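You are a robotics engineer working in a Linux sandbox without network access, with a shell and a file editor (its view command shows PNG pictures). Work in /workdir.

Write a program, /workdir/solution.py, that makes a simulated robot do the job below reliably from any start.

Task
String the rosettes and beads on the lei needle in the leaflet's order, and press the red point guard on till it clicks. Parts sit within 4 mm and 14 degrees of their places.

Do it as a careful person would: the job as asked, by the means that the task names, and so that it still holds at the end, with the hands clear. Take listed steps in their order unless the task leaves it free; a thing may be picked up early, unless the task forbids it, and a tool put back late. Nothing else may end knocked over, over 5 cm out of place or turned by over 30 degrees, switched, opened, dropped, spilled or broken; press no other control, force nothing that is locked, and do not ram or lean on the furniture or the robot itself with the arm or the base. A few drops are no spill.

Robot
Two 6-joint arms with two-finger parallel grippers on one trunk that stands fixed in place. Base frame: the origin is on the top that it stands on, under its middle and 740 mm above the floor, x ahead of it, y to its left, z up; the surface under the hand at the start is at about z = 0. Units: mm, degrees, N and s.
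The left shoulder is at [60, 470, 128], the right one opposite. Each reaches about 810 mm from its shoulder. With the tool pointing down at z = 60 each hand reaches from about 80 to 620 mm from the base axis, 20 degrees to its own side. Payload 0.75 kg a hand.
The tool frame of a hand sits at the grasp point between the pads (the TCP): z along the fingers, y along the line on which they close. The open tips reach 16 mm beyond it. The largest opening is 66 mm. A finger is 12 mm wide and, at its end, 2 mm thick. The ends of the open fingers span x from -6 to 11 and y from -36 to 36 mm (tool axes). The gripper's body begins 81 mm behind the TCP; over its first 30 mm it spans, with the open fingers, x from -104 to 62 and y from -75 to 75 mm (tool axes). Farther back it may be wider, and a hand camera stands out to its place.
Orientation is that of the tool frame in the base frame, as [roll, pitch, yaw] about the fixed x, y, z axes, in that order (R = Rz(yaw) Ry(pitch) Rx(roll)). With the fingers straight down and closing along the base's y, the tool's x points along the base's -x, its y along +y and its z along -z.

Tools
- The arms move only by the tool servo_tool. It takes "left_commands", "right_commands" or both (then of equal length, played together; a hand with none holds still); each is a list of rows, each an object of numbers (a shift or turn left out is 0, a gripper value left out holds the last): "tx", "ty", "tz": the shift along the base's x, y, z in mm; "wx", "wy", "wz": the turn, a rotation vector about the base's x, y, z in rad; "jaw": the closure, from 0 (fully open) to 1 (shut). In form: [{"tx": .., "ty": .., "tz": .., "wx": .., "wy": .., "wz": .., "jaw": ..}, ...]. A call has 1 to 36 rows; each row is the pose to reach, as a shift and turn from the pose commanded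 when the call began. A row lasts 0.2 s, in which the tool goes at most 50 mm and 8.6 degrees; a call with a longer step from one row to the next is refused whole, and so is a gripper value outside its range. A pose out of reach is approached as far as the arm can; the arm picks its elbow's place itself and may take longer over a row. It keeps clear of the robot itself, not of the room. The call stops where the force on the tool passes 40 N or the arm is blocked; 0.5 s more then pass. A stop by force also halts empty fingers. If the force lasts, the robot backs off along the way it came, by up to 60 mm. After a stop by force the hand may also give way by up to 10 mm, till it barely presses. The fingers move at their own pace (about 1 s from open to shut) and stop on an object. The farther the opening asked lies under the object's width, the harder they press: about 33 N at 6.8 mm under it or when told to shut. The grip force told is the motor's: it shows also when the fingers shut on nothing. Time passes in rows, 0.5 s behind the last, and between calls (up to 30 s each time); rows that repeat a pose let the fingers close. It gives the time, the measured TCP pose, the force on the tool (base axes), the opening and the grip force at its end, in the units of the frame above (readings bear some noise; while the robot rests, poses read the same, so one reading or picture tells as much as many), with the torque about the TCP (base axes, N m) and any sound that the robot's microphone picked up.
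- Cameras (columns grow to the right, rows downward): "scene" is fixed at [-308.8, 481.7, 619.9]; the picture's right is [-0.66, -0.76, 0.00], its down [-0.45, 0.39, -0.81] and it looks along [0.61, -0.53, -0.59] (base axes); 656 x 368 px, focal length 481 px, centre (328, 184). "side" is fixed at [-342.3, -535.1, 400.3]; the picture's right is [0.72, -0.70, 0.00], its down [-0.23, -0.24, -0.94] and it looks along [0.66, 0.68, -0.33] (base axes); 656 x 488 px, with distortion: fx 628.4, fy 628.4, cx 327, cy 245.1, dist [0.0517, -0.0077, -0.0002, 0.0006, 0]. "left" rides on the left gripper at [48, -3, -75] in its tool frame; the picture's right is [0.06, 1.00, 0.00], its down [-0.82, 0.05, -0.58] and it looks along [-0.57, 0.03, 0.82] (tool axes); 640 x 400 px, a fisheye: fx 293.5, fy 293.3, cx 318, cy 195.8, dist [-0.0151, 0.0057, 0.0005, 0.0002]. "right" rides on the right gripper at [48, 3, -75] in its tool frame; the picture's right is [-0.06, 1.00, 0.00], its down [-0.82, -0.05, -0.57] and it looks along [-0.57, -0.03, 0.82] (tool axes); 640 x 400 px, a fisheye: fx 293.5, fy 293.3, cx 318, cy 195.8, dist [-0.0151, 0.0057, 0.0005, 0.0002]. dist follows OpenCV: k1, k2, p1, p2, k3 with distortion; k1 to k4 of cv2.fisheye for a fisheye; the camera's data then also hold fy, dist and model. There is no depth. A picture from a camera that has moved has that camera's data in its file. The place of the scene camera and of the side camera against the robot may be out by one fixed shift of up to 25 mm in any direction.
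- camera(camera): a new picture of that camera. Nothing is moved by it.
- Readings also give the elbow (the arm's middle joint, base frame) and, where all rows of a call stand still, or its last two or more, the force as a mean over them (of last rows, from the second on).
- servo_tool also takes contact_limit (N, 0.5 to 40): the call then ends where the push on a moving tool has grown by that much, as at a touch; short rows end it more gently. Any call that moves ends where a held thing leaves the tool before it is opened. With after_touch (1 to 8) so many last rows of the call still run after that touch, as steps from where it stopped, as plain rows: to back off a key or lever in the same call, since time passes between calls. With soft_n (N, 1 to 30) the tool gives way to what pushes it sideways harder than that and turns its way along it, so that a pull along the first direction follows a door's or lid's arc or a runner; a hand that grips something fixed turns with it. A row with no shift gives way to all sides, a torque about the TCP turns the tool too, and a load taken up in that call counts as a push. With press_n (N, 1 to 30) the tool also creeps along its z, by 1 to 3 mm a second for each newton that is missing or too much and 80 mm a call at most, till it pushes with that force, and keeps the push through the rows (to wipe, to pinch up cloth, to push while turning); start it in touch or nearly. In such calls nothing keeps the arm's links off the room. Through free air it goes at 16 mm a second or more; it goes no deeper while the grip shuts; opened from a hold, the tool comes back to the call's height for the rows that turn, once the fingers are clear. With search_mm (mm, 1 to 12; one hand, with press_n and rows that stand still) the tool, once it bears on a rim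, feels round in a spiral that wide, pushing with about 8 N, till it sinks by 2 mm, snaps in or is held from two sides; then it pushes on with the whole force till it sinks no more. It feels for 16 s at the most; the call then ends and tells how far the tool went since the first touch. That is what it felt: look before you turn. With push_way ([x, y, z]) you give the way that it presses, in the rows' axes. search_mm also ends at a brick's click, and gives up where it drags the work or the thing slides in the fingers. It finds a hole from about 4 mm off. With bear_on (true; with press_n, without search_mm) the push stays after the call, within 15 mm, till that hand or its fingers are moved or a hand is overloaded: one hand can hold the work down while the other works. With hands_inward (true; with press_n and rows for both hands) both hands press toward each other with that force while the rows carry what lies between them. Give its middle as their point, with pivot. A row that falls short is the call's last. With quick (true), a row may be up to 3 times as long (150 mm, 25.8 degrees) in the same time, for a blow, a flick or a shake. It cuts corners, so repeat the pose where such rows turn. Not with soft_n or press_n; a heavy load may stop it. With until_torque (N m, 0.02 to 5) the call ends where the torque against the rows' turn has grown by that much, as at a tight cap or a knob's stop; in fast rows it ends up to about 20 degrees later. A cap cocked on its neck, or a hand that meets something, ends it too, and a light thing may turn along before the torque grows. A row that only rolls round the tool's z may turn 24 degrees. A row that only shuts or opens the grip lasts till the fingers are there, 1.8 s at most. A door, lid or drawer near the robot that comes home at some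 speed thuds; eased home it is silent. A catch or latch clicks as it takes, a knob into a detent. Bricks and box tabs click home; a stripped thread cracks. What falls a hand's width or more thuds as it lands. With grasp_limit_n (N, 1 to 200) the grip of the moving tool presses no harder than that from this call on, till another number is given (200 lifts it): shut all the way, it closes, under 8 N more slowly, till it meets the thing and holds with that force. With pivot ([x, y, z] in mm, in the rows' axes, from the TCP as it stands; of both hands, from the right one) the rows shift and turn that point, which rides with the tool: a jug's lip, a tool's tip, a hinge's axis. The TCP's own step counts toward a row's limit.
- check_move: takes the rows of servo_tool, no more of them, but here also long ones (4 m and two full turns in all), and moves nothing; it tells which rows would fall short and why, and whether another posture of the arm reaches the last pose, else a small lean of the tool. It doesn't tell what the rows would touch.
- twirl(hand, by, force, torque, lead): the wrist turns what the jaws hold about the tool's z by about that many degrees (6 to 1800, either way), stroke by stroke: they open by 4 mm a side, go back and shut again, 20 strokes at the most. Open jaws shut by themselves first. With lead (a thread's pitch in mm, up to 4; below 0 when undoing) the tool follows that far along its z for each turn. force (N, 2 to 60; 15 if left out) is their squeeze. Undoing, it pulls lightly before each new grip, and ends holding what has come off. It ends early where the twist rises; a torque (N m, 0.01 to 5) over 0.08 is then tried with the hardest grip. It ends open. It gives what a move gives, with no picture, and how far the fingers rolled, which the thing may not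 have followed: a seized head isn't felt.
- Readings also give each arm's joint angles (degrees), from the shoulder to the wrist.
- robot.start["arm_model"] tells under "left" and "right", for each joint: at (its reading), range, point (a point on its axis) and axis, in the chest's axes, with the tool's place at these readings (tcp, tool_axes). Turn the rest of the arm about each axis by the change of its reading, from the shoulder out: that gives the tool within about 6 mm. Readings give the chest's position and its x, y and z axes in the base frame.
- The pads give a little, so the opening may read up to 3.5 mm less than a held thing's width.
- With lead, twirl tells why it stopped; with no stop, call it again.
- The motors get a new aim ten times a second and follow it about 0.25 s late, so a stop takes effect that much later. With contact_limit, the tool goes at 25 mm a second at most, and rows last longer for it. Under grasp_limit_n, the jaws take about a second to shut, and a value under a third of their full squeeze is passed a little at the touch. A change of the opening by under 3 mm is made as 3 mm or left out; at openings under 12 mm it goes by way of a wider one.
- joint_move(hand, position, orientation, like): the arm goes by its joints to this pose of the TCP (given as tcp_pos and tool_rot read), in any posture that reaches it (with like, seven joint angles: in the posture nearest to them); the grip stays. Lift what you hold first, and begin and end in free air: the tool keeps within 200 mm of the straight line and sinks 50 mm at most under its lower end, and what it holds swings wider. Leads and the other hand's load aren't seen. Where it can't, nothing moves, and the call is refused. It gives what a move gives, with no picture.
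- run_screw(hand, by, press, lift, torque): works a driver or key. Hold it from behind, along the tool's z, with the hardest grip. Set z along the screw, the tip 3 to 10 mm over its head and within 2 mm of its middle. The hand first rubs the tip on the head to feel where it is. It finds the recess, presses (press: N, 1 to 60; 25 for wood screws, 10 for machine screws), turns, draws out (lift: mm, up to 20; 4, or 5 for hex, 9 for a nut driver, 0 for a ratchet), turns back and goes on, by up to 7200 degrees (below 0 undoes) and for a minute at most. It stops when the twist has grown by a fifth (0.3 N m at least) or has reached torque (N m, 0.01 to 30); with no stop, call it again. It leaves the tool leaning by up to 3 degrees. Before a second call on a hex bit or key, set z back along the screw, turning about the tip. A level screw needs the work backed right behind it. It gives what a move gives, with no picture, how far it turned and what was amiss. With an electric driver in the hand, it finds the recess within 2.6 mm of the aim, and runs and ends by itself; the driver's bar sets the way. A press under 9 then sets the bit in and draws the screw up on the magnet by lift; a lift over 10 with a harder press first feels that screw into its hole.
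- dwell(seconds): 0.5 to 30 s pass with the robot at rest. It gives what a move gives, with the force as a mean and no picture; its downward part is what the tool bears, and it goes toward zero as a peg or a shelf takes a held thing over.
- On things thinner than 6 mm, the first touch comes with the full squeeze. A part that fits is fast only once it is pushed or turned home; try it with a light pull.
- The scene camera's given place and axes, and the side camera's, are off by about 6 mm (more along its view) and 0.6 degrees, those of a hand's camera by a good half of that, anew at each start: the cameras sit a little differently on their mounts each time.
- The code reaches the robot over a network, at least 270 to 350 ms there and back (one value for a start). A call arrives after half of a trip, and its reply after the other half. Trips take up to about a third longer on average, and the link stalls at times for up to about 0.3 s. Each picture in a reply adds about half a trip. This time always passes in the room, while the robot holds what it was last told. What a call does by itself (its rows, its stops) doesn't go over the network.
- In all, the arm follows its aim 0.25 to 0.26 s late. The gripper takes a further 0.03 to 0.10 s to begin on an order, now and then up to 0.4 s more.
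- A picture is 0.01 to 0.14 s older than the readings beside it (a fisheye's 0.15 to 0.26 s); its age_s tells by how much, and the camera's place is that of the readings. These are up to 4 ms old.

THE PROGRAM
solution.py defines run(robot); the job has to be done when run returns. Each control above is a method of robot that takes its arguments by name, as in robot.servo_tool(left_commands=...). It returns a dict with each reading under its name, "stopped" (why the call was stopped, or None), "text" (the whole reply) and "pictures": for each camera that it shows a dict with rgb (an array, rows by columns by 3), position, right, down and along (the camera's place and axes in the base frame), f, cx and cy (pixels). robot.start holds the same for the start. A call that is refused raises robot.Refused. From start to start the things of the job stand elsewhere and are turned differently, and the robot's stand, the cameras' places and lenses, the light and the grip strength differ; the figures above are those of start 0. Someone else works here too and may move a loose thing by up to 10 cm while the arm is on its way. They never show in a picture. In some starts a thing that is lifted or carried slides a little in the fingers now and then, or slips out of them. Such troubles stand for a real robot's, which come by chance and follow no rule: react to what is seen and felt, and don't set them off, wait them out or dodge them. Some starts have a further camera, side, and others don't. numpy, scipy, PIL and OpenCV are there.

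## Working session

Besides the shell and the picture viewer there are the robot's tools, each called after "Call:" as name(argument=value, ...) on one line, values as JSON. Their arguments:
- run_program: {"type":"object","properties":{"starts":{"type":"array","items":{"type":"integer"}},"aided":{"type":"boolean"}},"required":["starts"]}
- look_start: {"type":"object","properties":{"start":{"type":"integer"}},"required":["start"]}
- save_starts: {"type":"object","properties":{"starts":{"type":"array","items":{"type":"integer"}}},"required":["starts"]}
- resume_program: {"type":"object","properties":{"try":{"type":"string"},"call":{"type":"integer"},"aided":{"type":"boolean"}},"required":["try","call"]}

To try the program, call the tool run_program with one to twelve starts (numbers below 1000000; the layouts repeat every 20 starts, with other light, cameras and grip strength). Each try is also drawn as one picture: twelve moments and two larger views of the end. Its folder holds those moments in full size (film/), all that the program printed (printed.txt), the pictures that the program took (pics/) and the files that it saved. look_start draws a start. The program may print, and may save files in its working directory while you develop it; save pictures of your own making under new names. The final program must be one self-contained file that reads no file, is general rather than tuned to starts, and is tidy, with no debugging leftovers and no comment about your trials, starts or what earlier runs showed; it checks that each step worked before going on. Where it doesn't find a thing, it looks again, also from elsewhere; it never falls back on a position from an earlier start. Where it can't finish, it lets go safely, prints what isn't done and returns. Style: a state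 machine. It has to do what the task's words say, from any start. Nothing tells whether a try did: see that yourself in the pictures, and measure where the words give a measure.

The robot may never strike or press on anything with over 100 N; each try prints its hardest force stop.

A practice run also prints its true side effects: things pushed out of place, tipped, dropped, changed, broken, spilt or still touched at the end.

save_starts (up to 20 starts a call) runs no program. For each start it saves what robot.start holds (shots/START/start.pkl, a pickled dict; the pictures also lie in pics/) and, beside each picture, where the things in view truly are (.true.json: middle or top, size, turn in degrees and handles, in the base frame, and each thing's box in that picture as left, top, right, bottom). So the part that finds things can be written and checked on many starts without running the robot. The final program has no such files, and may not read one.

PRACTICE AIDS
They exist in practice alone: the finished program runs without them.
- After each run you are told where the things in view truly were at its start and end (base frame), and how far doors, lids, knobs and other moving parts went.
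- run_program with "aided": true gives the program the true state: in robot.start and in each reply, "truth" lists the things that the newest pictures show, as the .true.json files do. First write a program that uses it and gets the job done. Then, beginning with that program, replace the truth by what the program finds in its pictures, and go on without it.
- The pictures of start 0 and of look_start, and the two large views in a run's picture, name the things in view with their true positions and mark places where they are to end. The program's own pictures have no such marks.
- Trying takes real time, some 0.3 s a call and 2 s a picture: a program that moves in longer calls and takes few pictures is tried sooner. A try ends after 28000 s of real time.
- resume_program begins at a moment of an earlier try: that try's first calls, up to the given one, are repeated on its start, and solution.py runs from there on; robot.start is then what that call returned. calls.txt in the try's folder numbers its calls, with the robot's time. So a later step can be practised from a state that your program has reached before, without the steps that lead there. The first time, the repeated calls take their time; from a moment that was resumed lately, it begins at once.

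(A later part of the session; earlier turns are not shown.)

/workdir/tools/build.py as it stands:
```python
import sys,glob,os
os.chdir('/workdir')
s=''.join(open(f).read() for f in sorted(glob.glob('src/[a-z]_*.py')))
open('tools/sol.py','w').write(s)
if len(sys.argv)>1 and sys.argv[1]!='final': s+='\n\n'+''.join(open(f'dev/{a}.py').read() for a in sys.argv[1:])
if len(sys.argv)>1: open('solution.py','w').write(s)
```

```bash
cd /workdir; cat src/a_geom.py src/b_view.py
```

```text
"""String the rosettes and beads on the lei needle, and press the point guard on till it clicks.

The two hand cameras survey the table and calibrate the arms. Each part is then measured from close by, taken,
measured again between the fingers, steered over the needle's point and let slide down. The state machine is Job.
"""
from contextlib import suppress
from dataclasses import dataclass, replace
from itertools import cycle

import cv2
import numpy as np
from scipy import ndimage, optimize
from scipy.spatial.transform import Rotation

UP = np.array([0.0, 0.0, 1.0])
HANDS = ("left", "right")
WIDEST = 66.0
BOARD_TOP = 9.0
LEAFLET_WIDTH, LEAFLET_TOP = 420.0, 270.0


@dataclass(frozen=True)
class Kind:
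    """A sort of thing: a body of revolution and its colour (hue in degrees, least strength)."""
    name: str
    form: str
    radius: float
    half: float
    hue: float = None
    strength: float = 0.0


BLACK = Kind("black bead", "bead", 13.5, 11.0)
PURPLE = Kind("purple bead", "bead", 9.0, 7.0, 279, 0.2)
GREEN = Kind("green bead", "bead", 9.0, 7.0, 155, 0.2)
BLUE = Kind("blue rosette", "rosette", 24.0, 4.0, 236, 0.26)
PINK = Kind("pink rosette", "rosette", 24.0, 4.0, 316, 0.15)
WHITE = Kind("white rosette", "rosette", 24.0, 4.0)
GUARD = Kind("point guard", "guard", 7.0, 10.5, 354, 0.35)
STAND = Kind("needle stand", "disc", 55.0, 9.0, 176, 0.12)
KINDS = (BLACK, PURPLE, GREEN, BLUE, PINK, WHITE, GUARD, STAND)
LEAFLET_ORDER = (BLACK, BLUE, PURPLE, PINK, GREEN, WHITE, BLACK, PINK, PURPLE, WHITE, GREEN, BLUE, GUARD)


# ----------------------------------------------------------------------------- geometry

def norm(v):
    return np.linalg.norm(v, axis=-1)


def unit(v):
    v = np.asarray(v, float)
    return v / np.maximum(norm(v), 1e-12)[..., None]


def turn(vector):
    """Rotation matrices of rotation vectors."""
    v = np.asarray(vector, float)
    angle = np.maximum(norm(v), 1e-12)[..., None, None]
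    k = np.cross(np.eye(3), v[..., None, :]) / angle
    return np.eye(3) + np.sin(angle) * k + (1 - np.cos(angle)) * k @ k


def turn_vector(matrix):
    return Rotation.from_matrix(matrix).as_rotvec()


def squared_up(matrix):
    u, _, v = np.linalg.svd(np.asarray(matrix, float))
    return u @ v


def apply(matrix, vector):
    return np.einsum("...ij,...j->...i", matrix, vector)


def angle_between(a, b):
    return np.degrees(np.arccos(np.clip(np.sum(unit(a) * unit(b), -1), -1, 1)))


def turn_about(axis, a, b):
    """The angle about the axis that brings direction a round to direction b."""
    a, b = np.cross(axis, a), np.cross(axis, b)
    return np.arctan2(np.cross(a, b) @ axis, a @ b)


def swing(a, b):
    """The shortest rotation that takes direction a to direction b."""
    return turn(unit(np.cross(a, b)) * np.radians(angle_between(a, b)))


def across(axis):
    """Two unit vectors at right angles to the axis and to each other."""
    a = unit(np.cross(axis, [1.0, 0, 0] if abs(unit(axis)[0]) < 0.8 else [0, 1.0, 0]))
    return a, np.cross(unit(axis), a)


def wrapped(degrees):
    return (degrees + 180) % 360 - 180


def flat(heading):
    return np.array([np.cos(np.radians(heading)), np.sin(np.radians(heading)), 0.0])


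def bearing(vector):
    return np.degrees(np.arctan2(vector[1], vector[0]))


def attitude(heading, lean):
    """Tool axes with level jaws: the camera side faces the heading, and the fingers lean towards it."""
    lean = np.radians(lean)
    z = flat(heading) * np.sin(lean) - UP * np.cos(lean)
    x = flat(heading) * np.cos(lean) + UP * np.sin(lean)
    return np.column_stack([x, np.cross(z, x), z])


class Chain:
    """Kinematics of one arm, built from the robot's own arm model."""

    def __init__(self, start, hand):
        model = start["arm_model"][hand]
        live = [i for i, (low, high) in enumerate(model["range"]) if high > low]
        chest, axes = np.array(start["chest position"]), squared_up(start["chest axes"])
        self.live = live
        self.limits = np.radians(model["range"])[live]
        self.zero = np.radians(model["at"])[live]
        self.points = np.array(model["point"])[live] @ axes + chest
        self.axes = unit(np.array(model["axis"])[live] @ axes)
        self.tcp = np.array(model["tcp"]) @ axes + chest
        self.tool = squared_up(np.array(model["tool_axes"]) @ axes).T
        self.shoulder = self.points[1]
        self.hand_length = norm(self.tcp - self.points[4])
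        self.span = norm(self.points[2] - self.points[1]) + norm(self.points[4] - self.points[2])

    def links(self, q):
        """TCP, tool axes, and each joint's point and axis, for one or many sets of joint angles."""
        q = np.asarray(q, float)
        rot = np.broadcast_to(np.eye(3), q.shape[:-1] + (3, 3))
        shift = np.zeros(q.shape[:-1] + (3,))
        points, axes = [], []
        for i in range(6):
            axes.append(rot @ self.axes[i])
            points.append(rot @ self.points[i] + shift)
            step = turn(axes[-1] * (q[..., i, None] - self.zero[i]))
            rot, shift = step @ rot, apply(step, shift - points[-1]) + points[-1]
        return rot @ self.tcp + shift, rot @ self.tool, np.stack(points, -2), np.stack(axes, -2)

    def pose(self, q):
        return self.links(q)[:2]

    def follow(self, p, rot, q):
        """The joint angles next to q that give this pose, or None."""
        q = np.array(q, float)
        for _ in range(30):
            here, now, points, axes = self.links(q)
            miss = np.r_[p - here, 100 * turn_vector(rot @ now.T)]
            if norm(miss) < 0.005:
                return q
            jac = np.hstack([np.cross(axes, here - points), 100 * axes]).T
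            step = np.linalg.solve(jac.T @ jac + np.eye(6), jac.T @ miss)
            q += step * min(1.0, 0.35 / np.abs(step).max())
        return None

    def allows(self, q):
        """Whether the joints keep off their limits, off full stretch and off the wrist's dead point."""
        if q is None:
            return False
        inside = np.all((q > self.limits[:, 0] + np.radians(5)) & (q < self.limits[:, 1] - np.radians(5)))
        stretch = norm(self.links(q)[2][4] - self.shoulder) / self.span
        return bool(inside and 0.3 < stretch < 0.975 and abs(q[3]) < np.radians(115) and q[4] > np.radians(16))

    def solve(self, p, rot):
        """Joint angles for a pose with the elbow up and the wrist unflipped, or None if out of reach."""
        wrist = p - rot[:, 2] * self.hand_length - self.shoulder
        if not 0.3 < norm(wrist) / self.span < 0.975:
            return None
        q = np.radians([0.0, 0.0, 90.0, 0.0, 70.0, 0.0])
        swung = bearing(wrist) - bearing(self.points[4] - self.shoulder)
        q[0] = self.zero[0] + np.radians(wrapped(swung)) * np.sign(self.axes[0, 2])
        seed = self.pose(q)[1]
        q = self.follow(wrist + self.shoulder + seed[:, 2] * self.hand_length, seed, q)
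        if q is None:
            return None
        q[3:] = 0, np.pi / 2, 0
        for joint, column in ((3, 2), (4, 2), (5, 0)):
            _, now, _, axes = self.links(q)
            q[joint] += turn_about(axes[joint], now[:, column], rot[:, column])
        q = self.follow(p, rot, np.radians(wrapped(np.degrees(q))))
        return q if self.allows(q) else None


# ----------------------------------------------------------------------------- pictures

class View:
    """A hand camera's picture, with the joint readings and the opening at which it was taken."""

    def __init__(self, arm, picture):
        self.arm, self.q, self.width = arm, arm.q.copy(), arm.width
        self.rgb = np.asarray(picture["rgb"], np.uint8)
        self.focal = np.array([picture["f"], picture["fy"]])
        self.middle = np.array([picture["cx"], picture["cy"]])
        self.dist = np.r_[picture["dist"][3::-1], 1.0]
        self.errors = self.camera = None

    def eye(self):
        """The camera's place and axes in the base frame, by the arm's present calibration."""
        if self.errors is not self.arm.errors:
            self.errors, self.camera = self.arm.errors, self.arm.eye(self.q)
        return self.camera

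    def pixels(self, local):
        """Where points given in the camera's axes show in the picture."""
        side = np.maximum(norm(local[..., :2]), 1e-9)
        angle = np.arctan2(side, local[..., 2])
        return self.middle + self.focal * local[..., :2] * (angle * np.polyval(self.dist, angle ** 2) / side)[..., None]

    def project(self, points):
        place, axes = self.eye()
        return self.pixels((np.asarray(points, float) - place) @ axes)

    def rays(self, pixels):
        """Directions in the base frame along which the camera sees these pixels."""
        plane = (np.asarray(pixels, float) - self.middle) / self.focal
        spread = angle = np.maximum(norm(plane), 1e-9)
        for _ in range(5):
            angle = spread / np.polyval(self.dist, angle ** 2)
        local = np.concatenate([plane * (np.sin(angle) / spread)[..., None], np.cos(angle)[..., None]], -1)
        return local @ self.eye()[1].T

    def on_level(self, pixels, height):
        """The points at this height that the pixels show."""
        place, rays = self.eye()[0], self.rays(pixels)
        return place + rays * ((height - place[2]) / np.minimum(rays[..., 2], -1e-3))[..., None]

    def colours(self, pixels):
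        """The white-balanced colours at these pixels."""
        at = np.asarray(pixels, np.float32)
        found = cv2.remap(self.rgb.astype(np.float32), at.reshape(len(at), -1, 2), None, cv2.INTER_LINEAR)
        return found.reshape(at.shape[:-1] + (3,)) / self.arm.white

    def level(self):
        """The usual brightness of the lit surroundings."""
        bright = self.rgb[::4, ::4].max(-1)
        return float(np.median(bright[bright > 0.55 * np.percentile(bright, 85)]))

    def hidden(self):
        """Where the fingers, other large dark things or the lens's rim hide the table."""
        dark = (cv2.blur(self.rgb, (3, 3)).max(-1) < 0.47 * self.level()).astype(np.uint8)
        _, labels, stats, _ = cv2.connectedComponentsWithStats(dark)
        edge = np.unique(np.r_[labels[-1], labels[:, 0], labels[:, -1]])
        mask = np.isin(labels, edge[(edge > 0) & (stats[edge, cv2.CC_STAT_AREA] > 1500)]).astype(np.uint8)
        mask[[0, -1]] = mask[:, [0, -1]] = 1
        return cv2.dilate(mask, np.ones((3, 3)))


def neutral(pictures):
    """The colour cast that the pictures have in common."""
    rgb = np.concatenate([np.asarray(p, float)[::4, ::4].reshape(-1, 3) for p in pictures])
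    logs = np.log(rgb[(rgb.min(1) > 80) & (rgb.max(1) < 245)])
    return np.exp(np.median(logs - logs.mean(1, keepdims=True), 0)).astype(np.float32)


def tint(rgb):
    """Colour without brightness, as a complex number: its angle is the hue, its size the strength."""
    r, g, b = np.moveaxis(np.log(rgb + 12), -1, 0)
    return (2 * r - g - b) / 3 + 1j * (g - b) / np.sqrt(3)


def coloured(shade, kind):
    """Which tints are those of this kind of thing."""
    turned = shade * np.exp(-1j * np.radians(kind.hue))
    return (turned.real > kind.strength) & (np.abs(turned.imag) < 0.36 * turned.real)


@dataclass
class Sighting:
    """A thing seen in one picture."""
    kind: Kind
    view: View
    pixel: np.ndarray

    def place(self):
        return self.view.on_level(self.pixel, usual_height(self.kind))


def usual_height(kind):
    return 21.0 if kind.form == "rosette" else BOARD_TOP + min(kind.half, kind.radius) - 2 * (kind is not STAND)


def disc(radius):
    return cv2.getStructuringElement(cv2.MORPH_ELLIPSE, (2 * radius + 1,) * 2)


def masks(kind, shade, bright, ground):
    """The parts of a map that look like this kind of thing; a white rosette shows by its brightness or by its slits."""
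    if kind is BLACK:
        return [((bright < 0.58 * ground) & (np.abs(shade) < 0.2), 1)]
    if kind is not WHITE:
        return [(coloured(shade, kind), 3 if kind.form == "rosette" else 1)]
    slits = cv2.morphologyEx(np.log(bright + 12), cv2.MORPH_BLACKHAT, disc(2))
    return [((bright > 1.15 * ground) & (np.abs(shade) < 0.12), 3),
            ((slits > 0.07) & (np.abs(ndimage.gaussian_filter(shade, 2)) < 0.12), 5)]


def sightings(view, kinds=KINDS, height=18.0, step=1.25):
    """All that looks like one of the kinds, sought in a map of the table drawn from the picture."""
    eye = view.eye()[0]
    reach = np.arange(-1.45, 1.45, step / (eye[2] - height)) * (eye[2] - height)
    xs, ys = (reach[(low < eye[i] + reach) & (eye[i] + reach < high)] + eye[i]
              for i, (low, high) in enumerate(((-150, 700), (-680, 680))))
    grid = np.stack([*np.meshgrid(xs, ys, indexing="ij"), np.full((len(xs), len(ys)), height)], -1)
    pixels = view.project(grid).astype(np.float32)
    hidden = cv2.remap(view.hidden(), pixels, None, cv2.INTER_NEAREST, borderValue=1) > 0
    hidden[[0, -1]] = hidden[:, [0, -1]] = True
    rgb = cv2.GaussianBlur(view.colours(pixels), (0, 0), 0.7)
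    shade, bright = tint(rgb), np.clip(rgb.max(-1), 1, 255)
    ground = cv2.medianBlur(bright.astype(np.uint8), 2 * int(38 / step) + 1) + 1.0
    found = []
    for kind, mask, gap in ((kind, *entry) for kind in kinds for entry in masks(kind, shade, bright, ground)):
        mask = cv2.morphologyEx((mask & ~hidden).astype(np.uint8), cv2.MORPH_CLOSE, disc(gap))
        mask = ndimage.binary_fill_holes(mask).astype(np.uint8)
        mask = cv2.morphologyEx(mask, cv2.MORPH_OPEN, disc(int(kind.radius / 3 / step) + 1))
        for contour in cv2.findContours(mask, cv2.RETR_EXTERNAL, cv2.CHAIN_APPROX_NONE)[0]:
            hull = cv2.convexHull(contour)
            moments = cv2.moments(hull)
            if moments["m00"] < 20:
                continue
            column, row = moments["m10"] / moments["m00"], moments["m01"] / moments["m00"]
            place = np.array([xs[0] + row * step, ys[0] + column * step, height])
            slant = 1 / unit(eye - place)[2]
            stretch = slant if kind.form in ("bead", "guard") else 1 + 0.3 * (slant - 1)
            size = (np.sqrt(moments["m00"] / np.pi / stretch) + 0.5) * step / (8.2 if kind is GUARD else kind.radius)
            low, high = np.linalg.eigvalsh([[moments["mu20"], moments["mu11"]], [moments["mu11"], moments["mu02"]]])
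            inside = cv2.fillConvexPoly(np.zeros_like(mask), hull, 1)
            rim = cv2.dilate(inside, disc(3)) > cv2.dilate(inside, disc(1))
            plain = (np.abs(shade[rim]) < 0.19) | coloured(shade[rim], STAND) & (kind not in (GREEN, STAND))
            plausible = ((0.62 if kind in (GREEN, PURPLE) else 0.72) < size < 1.25
                         and cv2.contourArea(contour) > 0.85 * moments["m00"]
                         and np.sqrt(high / low) < stretch * (1.8 if kind is GUARD else 1.3)
                         and hidden[rim].mean() < 0.04 and plain.mean() > 0.6)
            if kind is WHITE:
                plausible = plausible and bright[inside > 0].mean() > 0.75 * ground[inside > 0].mean()
            if plausible and not any(other.kind is kind and norm(other.place() - place) < kind.radius for other in found):
                found.append(Sighting(kind, view, view.project(place)))
    return found
```

```bash
cd /workdir; cat src/e_survey.py; python3 tools/build.py final; awk 'length>130{print FILENAME": "FNR": "length}' solution.py; python3 -m pyflakes solution.py 2>&1 | head; wc -l solution.py
```

```text
# ----------------------------------------------------------------------------- calibration and survey

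BOARD_EDGES = ((-95, 165), (-330, 330))  # the board and its pins, measured from the needle
ROSETTE_PINS = [(x, y) for x in (-30, 60) for y in (125, 205, 285)]
BEAD_PINS = [(x, y) for x in (-35, 35) for y in (-120, -185, -250)] + [(105, -185)]
FINGER_END = 17.0
ERROR_SPREAD = np.r_[1.0, 1.2, 1.2, 1.5, 1.5, 2.5, [1.0] * 5, [4.0] * 3, [0.8] * 3]


def finger_corners(width):
    """The inner corners of the finger ends on the camera's side, in the tool frame."""
    return np.array([(6.0, side * (width / 2 + 0.4), FINGER_END) for side in (-1, 1)])


def seen_corners(view):
    """Where those corners show in a picture: the index and pixel of each one that stands out clearly."""
    place, axes = view.arm.camera_in_tool()
    for index, guess in enumerate(view.pixels((finger_corners(view.width) - place) @ axes)):
        inward, zoom, reach = 1 - 2 * index, 4, 26
        patch = cv2.getRectSubPix(view.rgb, (2 * reach + 1,) * 2, tuple(guess), patchType=cv2.CV_32F).mean(-1)
        patch = cv2.resize(cv2.GaussianBlur(patch, (0, 0), 0.6), None, fx=zoom, fy=zoom, interpolation=cv2.INTER_CUBIC)
        limit, corner = 0.5 * view.level(), None
        for _ in range(2):
            labels = ndimage.label(patch < limit)[0]
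            rows, columns = np.nonzero(labels == max(np.bincount(labels[-1], minlength=2)[1:].argmax() + 1, 1))
            if not len(rows):
                break
            best = np.argmax(0.6 * inward * columns - 0.8 * rows)
            corner = np.array([columns[best], rows[best]])
            near = patch[max(corner[1] - 6 * zoom, 0):corner[1] + 6 * zoom, max(corner[0] - 6 * zoom, 0):corner[0] + 6 * zoom]
            limit = (np.percentile(near, 3) + np.percentile(near, 60)) / 2
        if corner is not None and np.all((corner > 4 * zoom) & (corner < len(patch) - 4 * zoom)):
            yield index, guess + (corner + 0.5) / zoom - 0.5 - reach


def grouped(found, gate):
    """Sightings gathered by the thing that they show, the most often seen first."""
    groups, left = [], list(found)
    places = {id(s): s.place() for s in found}
    while left:
        def company(seed):
            nearest = {}
            for s in sorted(left, key=lambda s: -norm(places[id(s)] - places[id(seed)])):
                if s.kind is seed.kind and norm(places[id(s)] - places[id(seed)]) < gate:
                    nearest[id(s.view)] = s
            return list(nearest.values())

        groups.append(max(map(company, left), key=len))
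        left = [s for s in left if not any(s is t for t in groups[-1])]
    return groups


def adjust(arms, groups, corners):
    """Fit the arms' errors and the things' places to the sightings and the finger corners."""
    views = list({id(s.view): s.view for group in groups for s in group}.values())
    heights = np.array([usual_height(group[0].kind) for group in groups])
    slack = np.array([1.5 if group[0].kind.form in ("rosette", "disc") else 6.0 for group in groups])
    seen = [[(i, s.pixel) for i, group in enumerate(groups) for s in group if s.view is view] for view in views]
    seen = [(view, [i for i, _ in pairs], np.array([pixel for _, pixel in pairs])) for view, pairs in zip(views, seen)]
    size = len(ERROR_SPREAD)

    def softened(misses):
        return (misses / (1 + (norm(misses)[:, None] / 2.5) ** 2) ** 0.25).ravel()

    def misses(x):
        places, out = x[2 * size:].reshape(-1, 3), []
        for arm, errors in zip(arms, (x[:size], x[size:2 * size])):
            own = [entry for entry in seen if entry[0].arm is arm]
            eyes = arm.eye(np.array([view.q for view, _, _ in own]).reshape(-1, 6), errors)
            out += [softened((view.pixels((places[which] - eye) @ axes) - pixels) / 0.8)
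                    for (view, which, pixels), eye, axes in zip(own, *eyes)]
            place, axes = arm.camera_in_tool(errors)
            tips = [(view, finger_corners(view.width)[index], pixel) for view, index, pixel in corners if view.arm is arm]
            if tips:
                lens, points, pixels = tips[0][0], np.array([t[1] for t in tips]), np.array([t[2] for t in tips])
                out.append(softened((lens.pixels((points - place) @ axes) - pixels) / 0.8))
            out.append(errors / ERROR_SPREAD)
        return np.concatenate(out + [(places[:, 2] - heights) / slack])

    guess = [arm.errors for arm in arms] + [np.median([s.place() for s in group], 0) for group in groups]
    x = optimize.least_squares(misses, np.concatenate(guess), ftol=1e-4, max_nfev=25).x
    for arm, errors in zip(arms, (x[:size], x[size:2 * size])):
        arm.errors = errors


def located(group):
    """The place where the sightings of one thing meet."""
    guess = np.median([s.place() for s in group], 0)
    return optimize.least_squares(lambda p: np.r_[np.ravel([s.view.project(p) - s.pixel for s in group]), (p[2] - guess[2]) / 6],
                                  guess, loss="soft_l1").x


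def crossing(starts, rays, other_starts, other_rays):
    """Where pairs of rays come closest, and by how much they miss each other there."""
    normal = np.cross(rays, other_rays)
    along = np.sum(np.cross(other_starts - starts, other_rays) * normal, -1) / np.maximum(norm(normal) ** 2, 1e-9)
    return starts + rays * along[:, None], np.abs(np.sum((other_starts - starts) * unit(normal), -1))


def find_easel(views):
    """The planes that bound the leaflet on its easel (outward normal, offset), from its print seen in stereo."""
    sift, prints = cv2.SIFT_create(contrastThreshold=0.03), []
    ys, zs = np.meshgrid(np.arange(480, -480, -1.0), np.arange(330, -60, -1.0))
    for view in views:
        pixels = view.project(np.stack([430 + 0.5 * zs, ys, zs], -1)).astype(np.float32)
        free = cv2.remap(1 - view.hidden(), pixels, None, cv2.INTER_NEAREST)
        face = cv2.remap(cv2.cvtColor(view.rgb, cv2.COLOR_RGB2GRAY), pixels, None, cv2.INTER_CUBIC)
        marks, looks = sift.detectAndCompute(face, cv2.erode(free, disc(4)))
        if len(marks) > 10:
            columns, rows = np.array([mark.pt for mark in marks]).astype(int).T
            prints.append((view.eye()[0], view.rays(pixels[rows, columns]), looks))
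    points = [np.zeros((0, 3))]
    for i, (eye, rays, looks) in enumerate(prints):
        for other_eye, other_rays, other_looks in prints[:i]:
            matches = cv2.BFMatcher().knnMatch(looks, other_looks, 2)
            pairs = [(a.queryIdx, a.trainIdx) for a, b in matches if a.distance < 0.8 * b.distance]
            if pairs and norm(eye - other_eye) > 60:
                first, second = np.transpose(pairs)
                spots, miss = crossing(eye, rays[first], other_eye, other_rays[second])
                points.append(spots[(miss < 4) & (spots[:, 0] > 250) & (spots[:, 2] > 15) & (spots[:, 2] < 320)])
    points, best = np.vstack(points), np.zeros((0, 3))
    for trio in np.random.default_rng(0).integers(0, max(len(points), 1), (400 * (len(points) > 2), 3)):
        normal = unit(np.cross(*(points[trio[1:]] - points[trio[0]])))
        on_plane = points[np.abs((points - points[trio[0]]) @ normal) < 4]
        if 0.25 < abs(normal[2]) < 0.65 and len(on_plane) > len(best):
            best = on_plane
    if len(best) < 25:
        return None
    middle = best.mean(0)
    front = np.linalg.svd(best - middle, full_matrices=False)[2][2]
    front *= np.sign(front[2])
    side = unit(np.cross(UP, front))
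    ends = np.percentile(best @ side, [1, 99])
    unseen = max(LEAFLET_WIDTH - np.ptp(ends), 0) + 5
    return np.array([(*front, front @ middle + 4), (*side, ends[1] + unseen), (*-side, unseen - ends[0]), (*UP, LEAFLET_TOP)])


def lay_board(stand, rosettes):
    """The board as a solid, and its pins as posts; its turn about the stand follows from the rosettes on their pins."""
    def fit(angle):
        pins = stand + np.array(ROSETTE_PINS) @ turn(UP * np.radians(angle))[:2, :2].T
        return sum(min(norm(pins - place).min(), 20) for place in rosettes) + abs(angle) / 100

    axes = turn(UP * np.radians(min(np.arange(-180, 180, 0.5), key=fit)))
    sides = [(*way * axes[:, i], way * (axes[:2, i] @ stand + edge))
             for i in (0, 1) for way, edge in zip((-1, 1), BOARD_EDGES[i])]
    pins = [(*stand + axes[:2, :2] @ pin, 2.0, top) for pins, top in ((ROSETTE_PINS, 23.0), (BEAD_PINS, 15.0)) for pin in pins]
    return np.array(sides + [(*UP, BOARD_TOP)]), pins
python3.13: No module named pyflakes
1677 solution.py
```

```bash
cd /workdir; cp solution.py /tmp/final_v2.py; grep -c "open(\|pickle\|truth" solution.py; grep -n "open(\|pickle\|truth" solution.py
```

```text
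0
```

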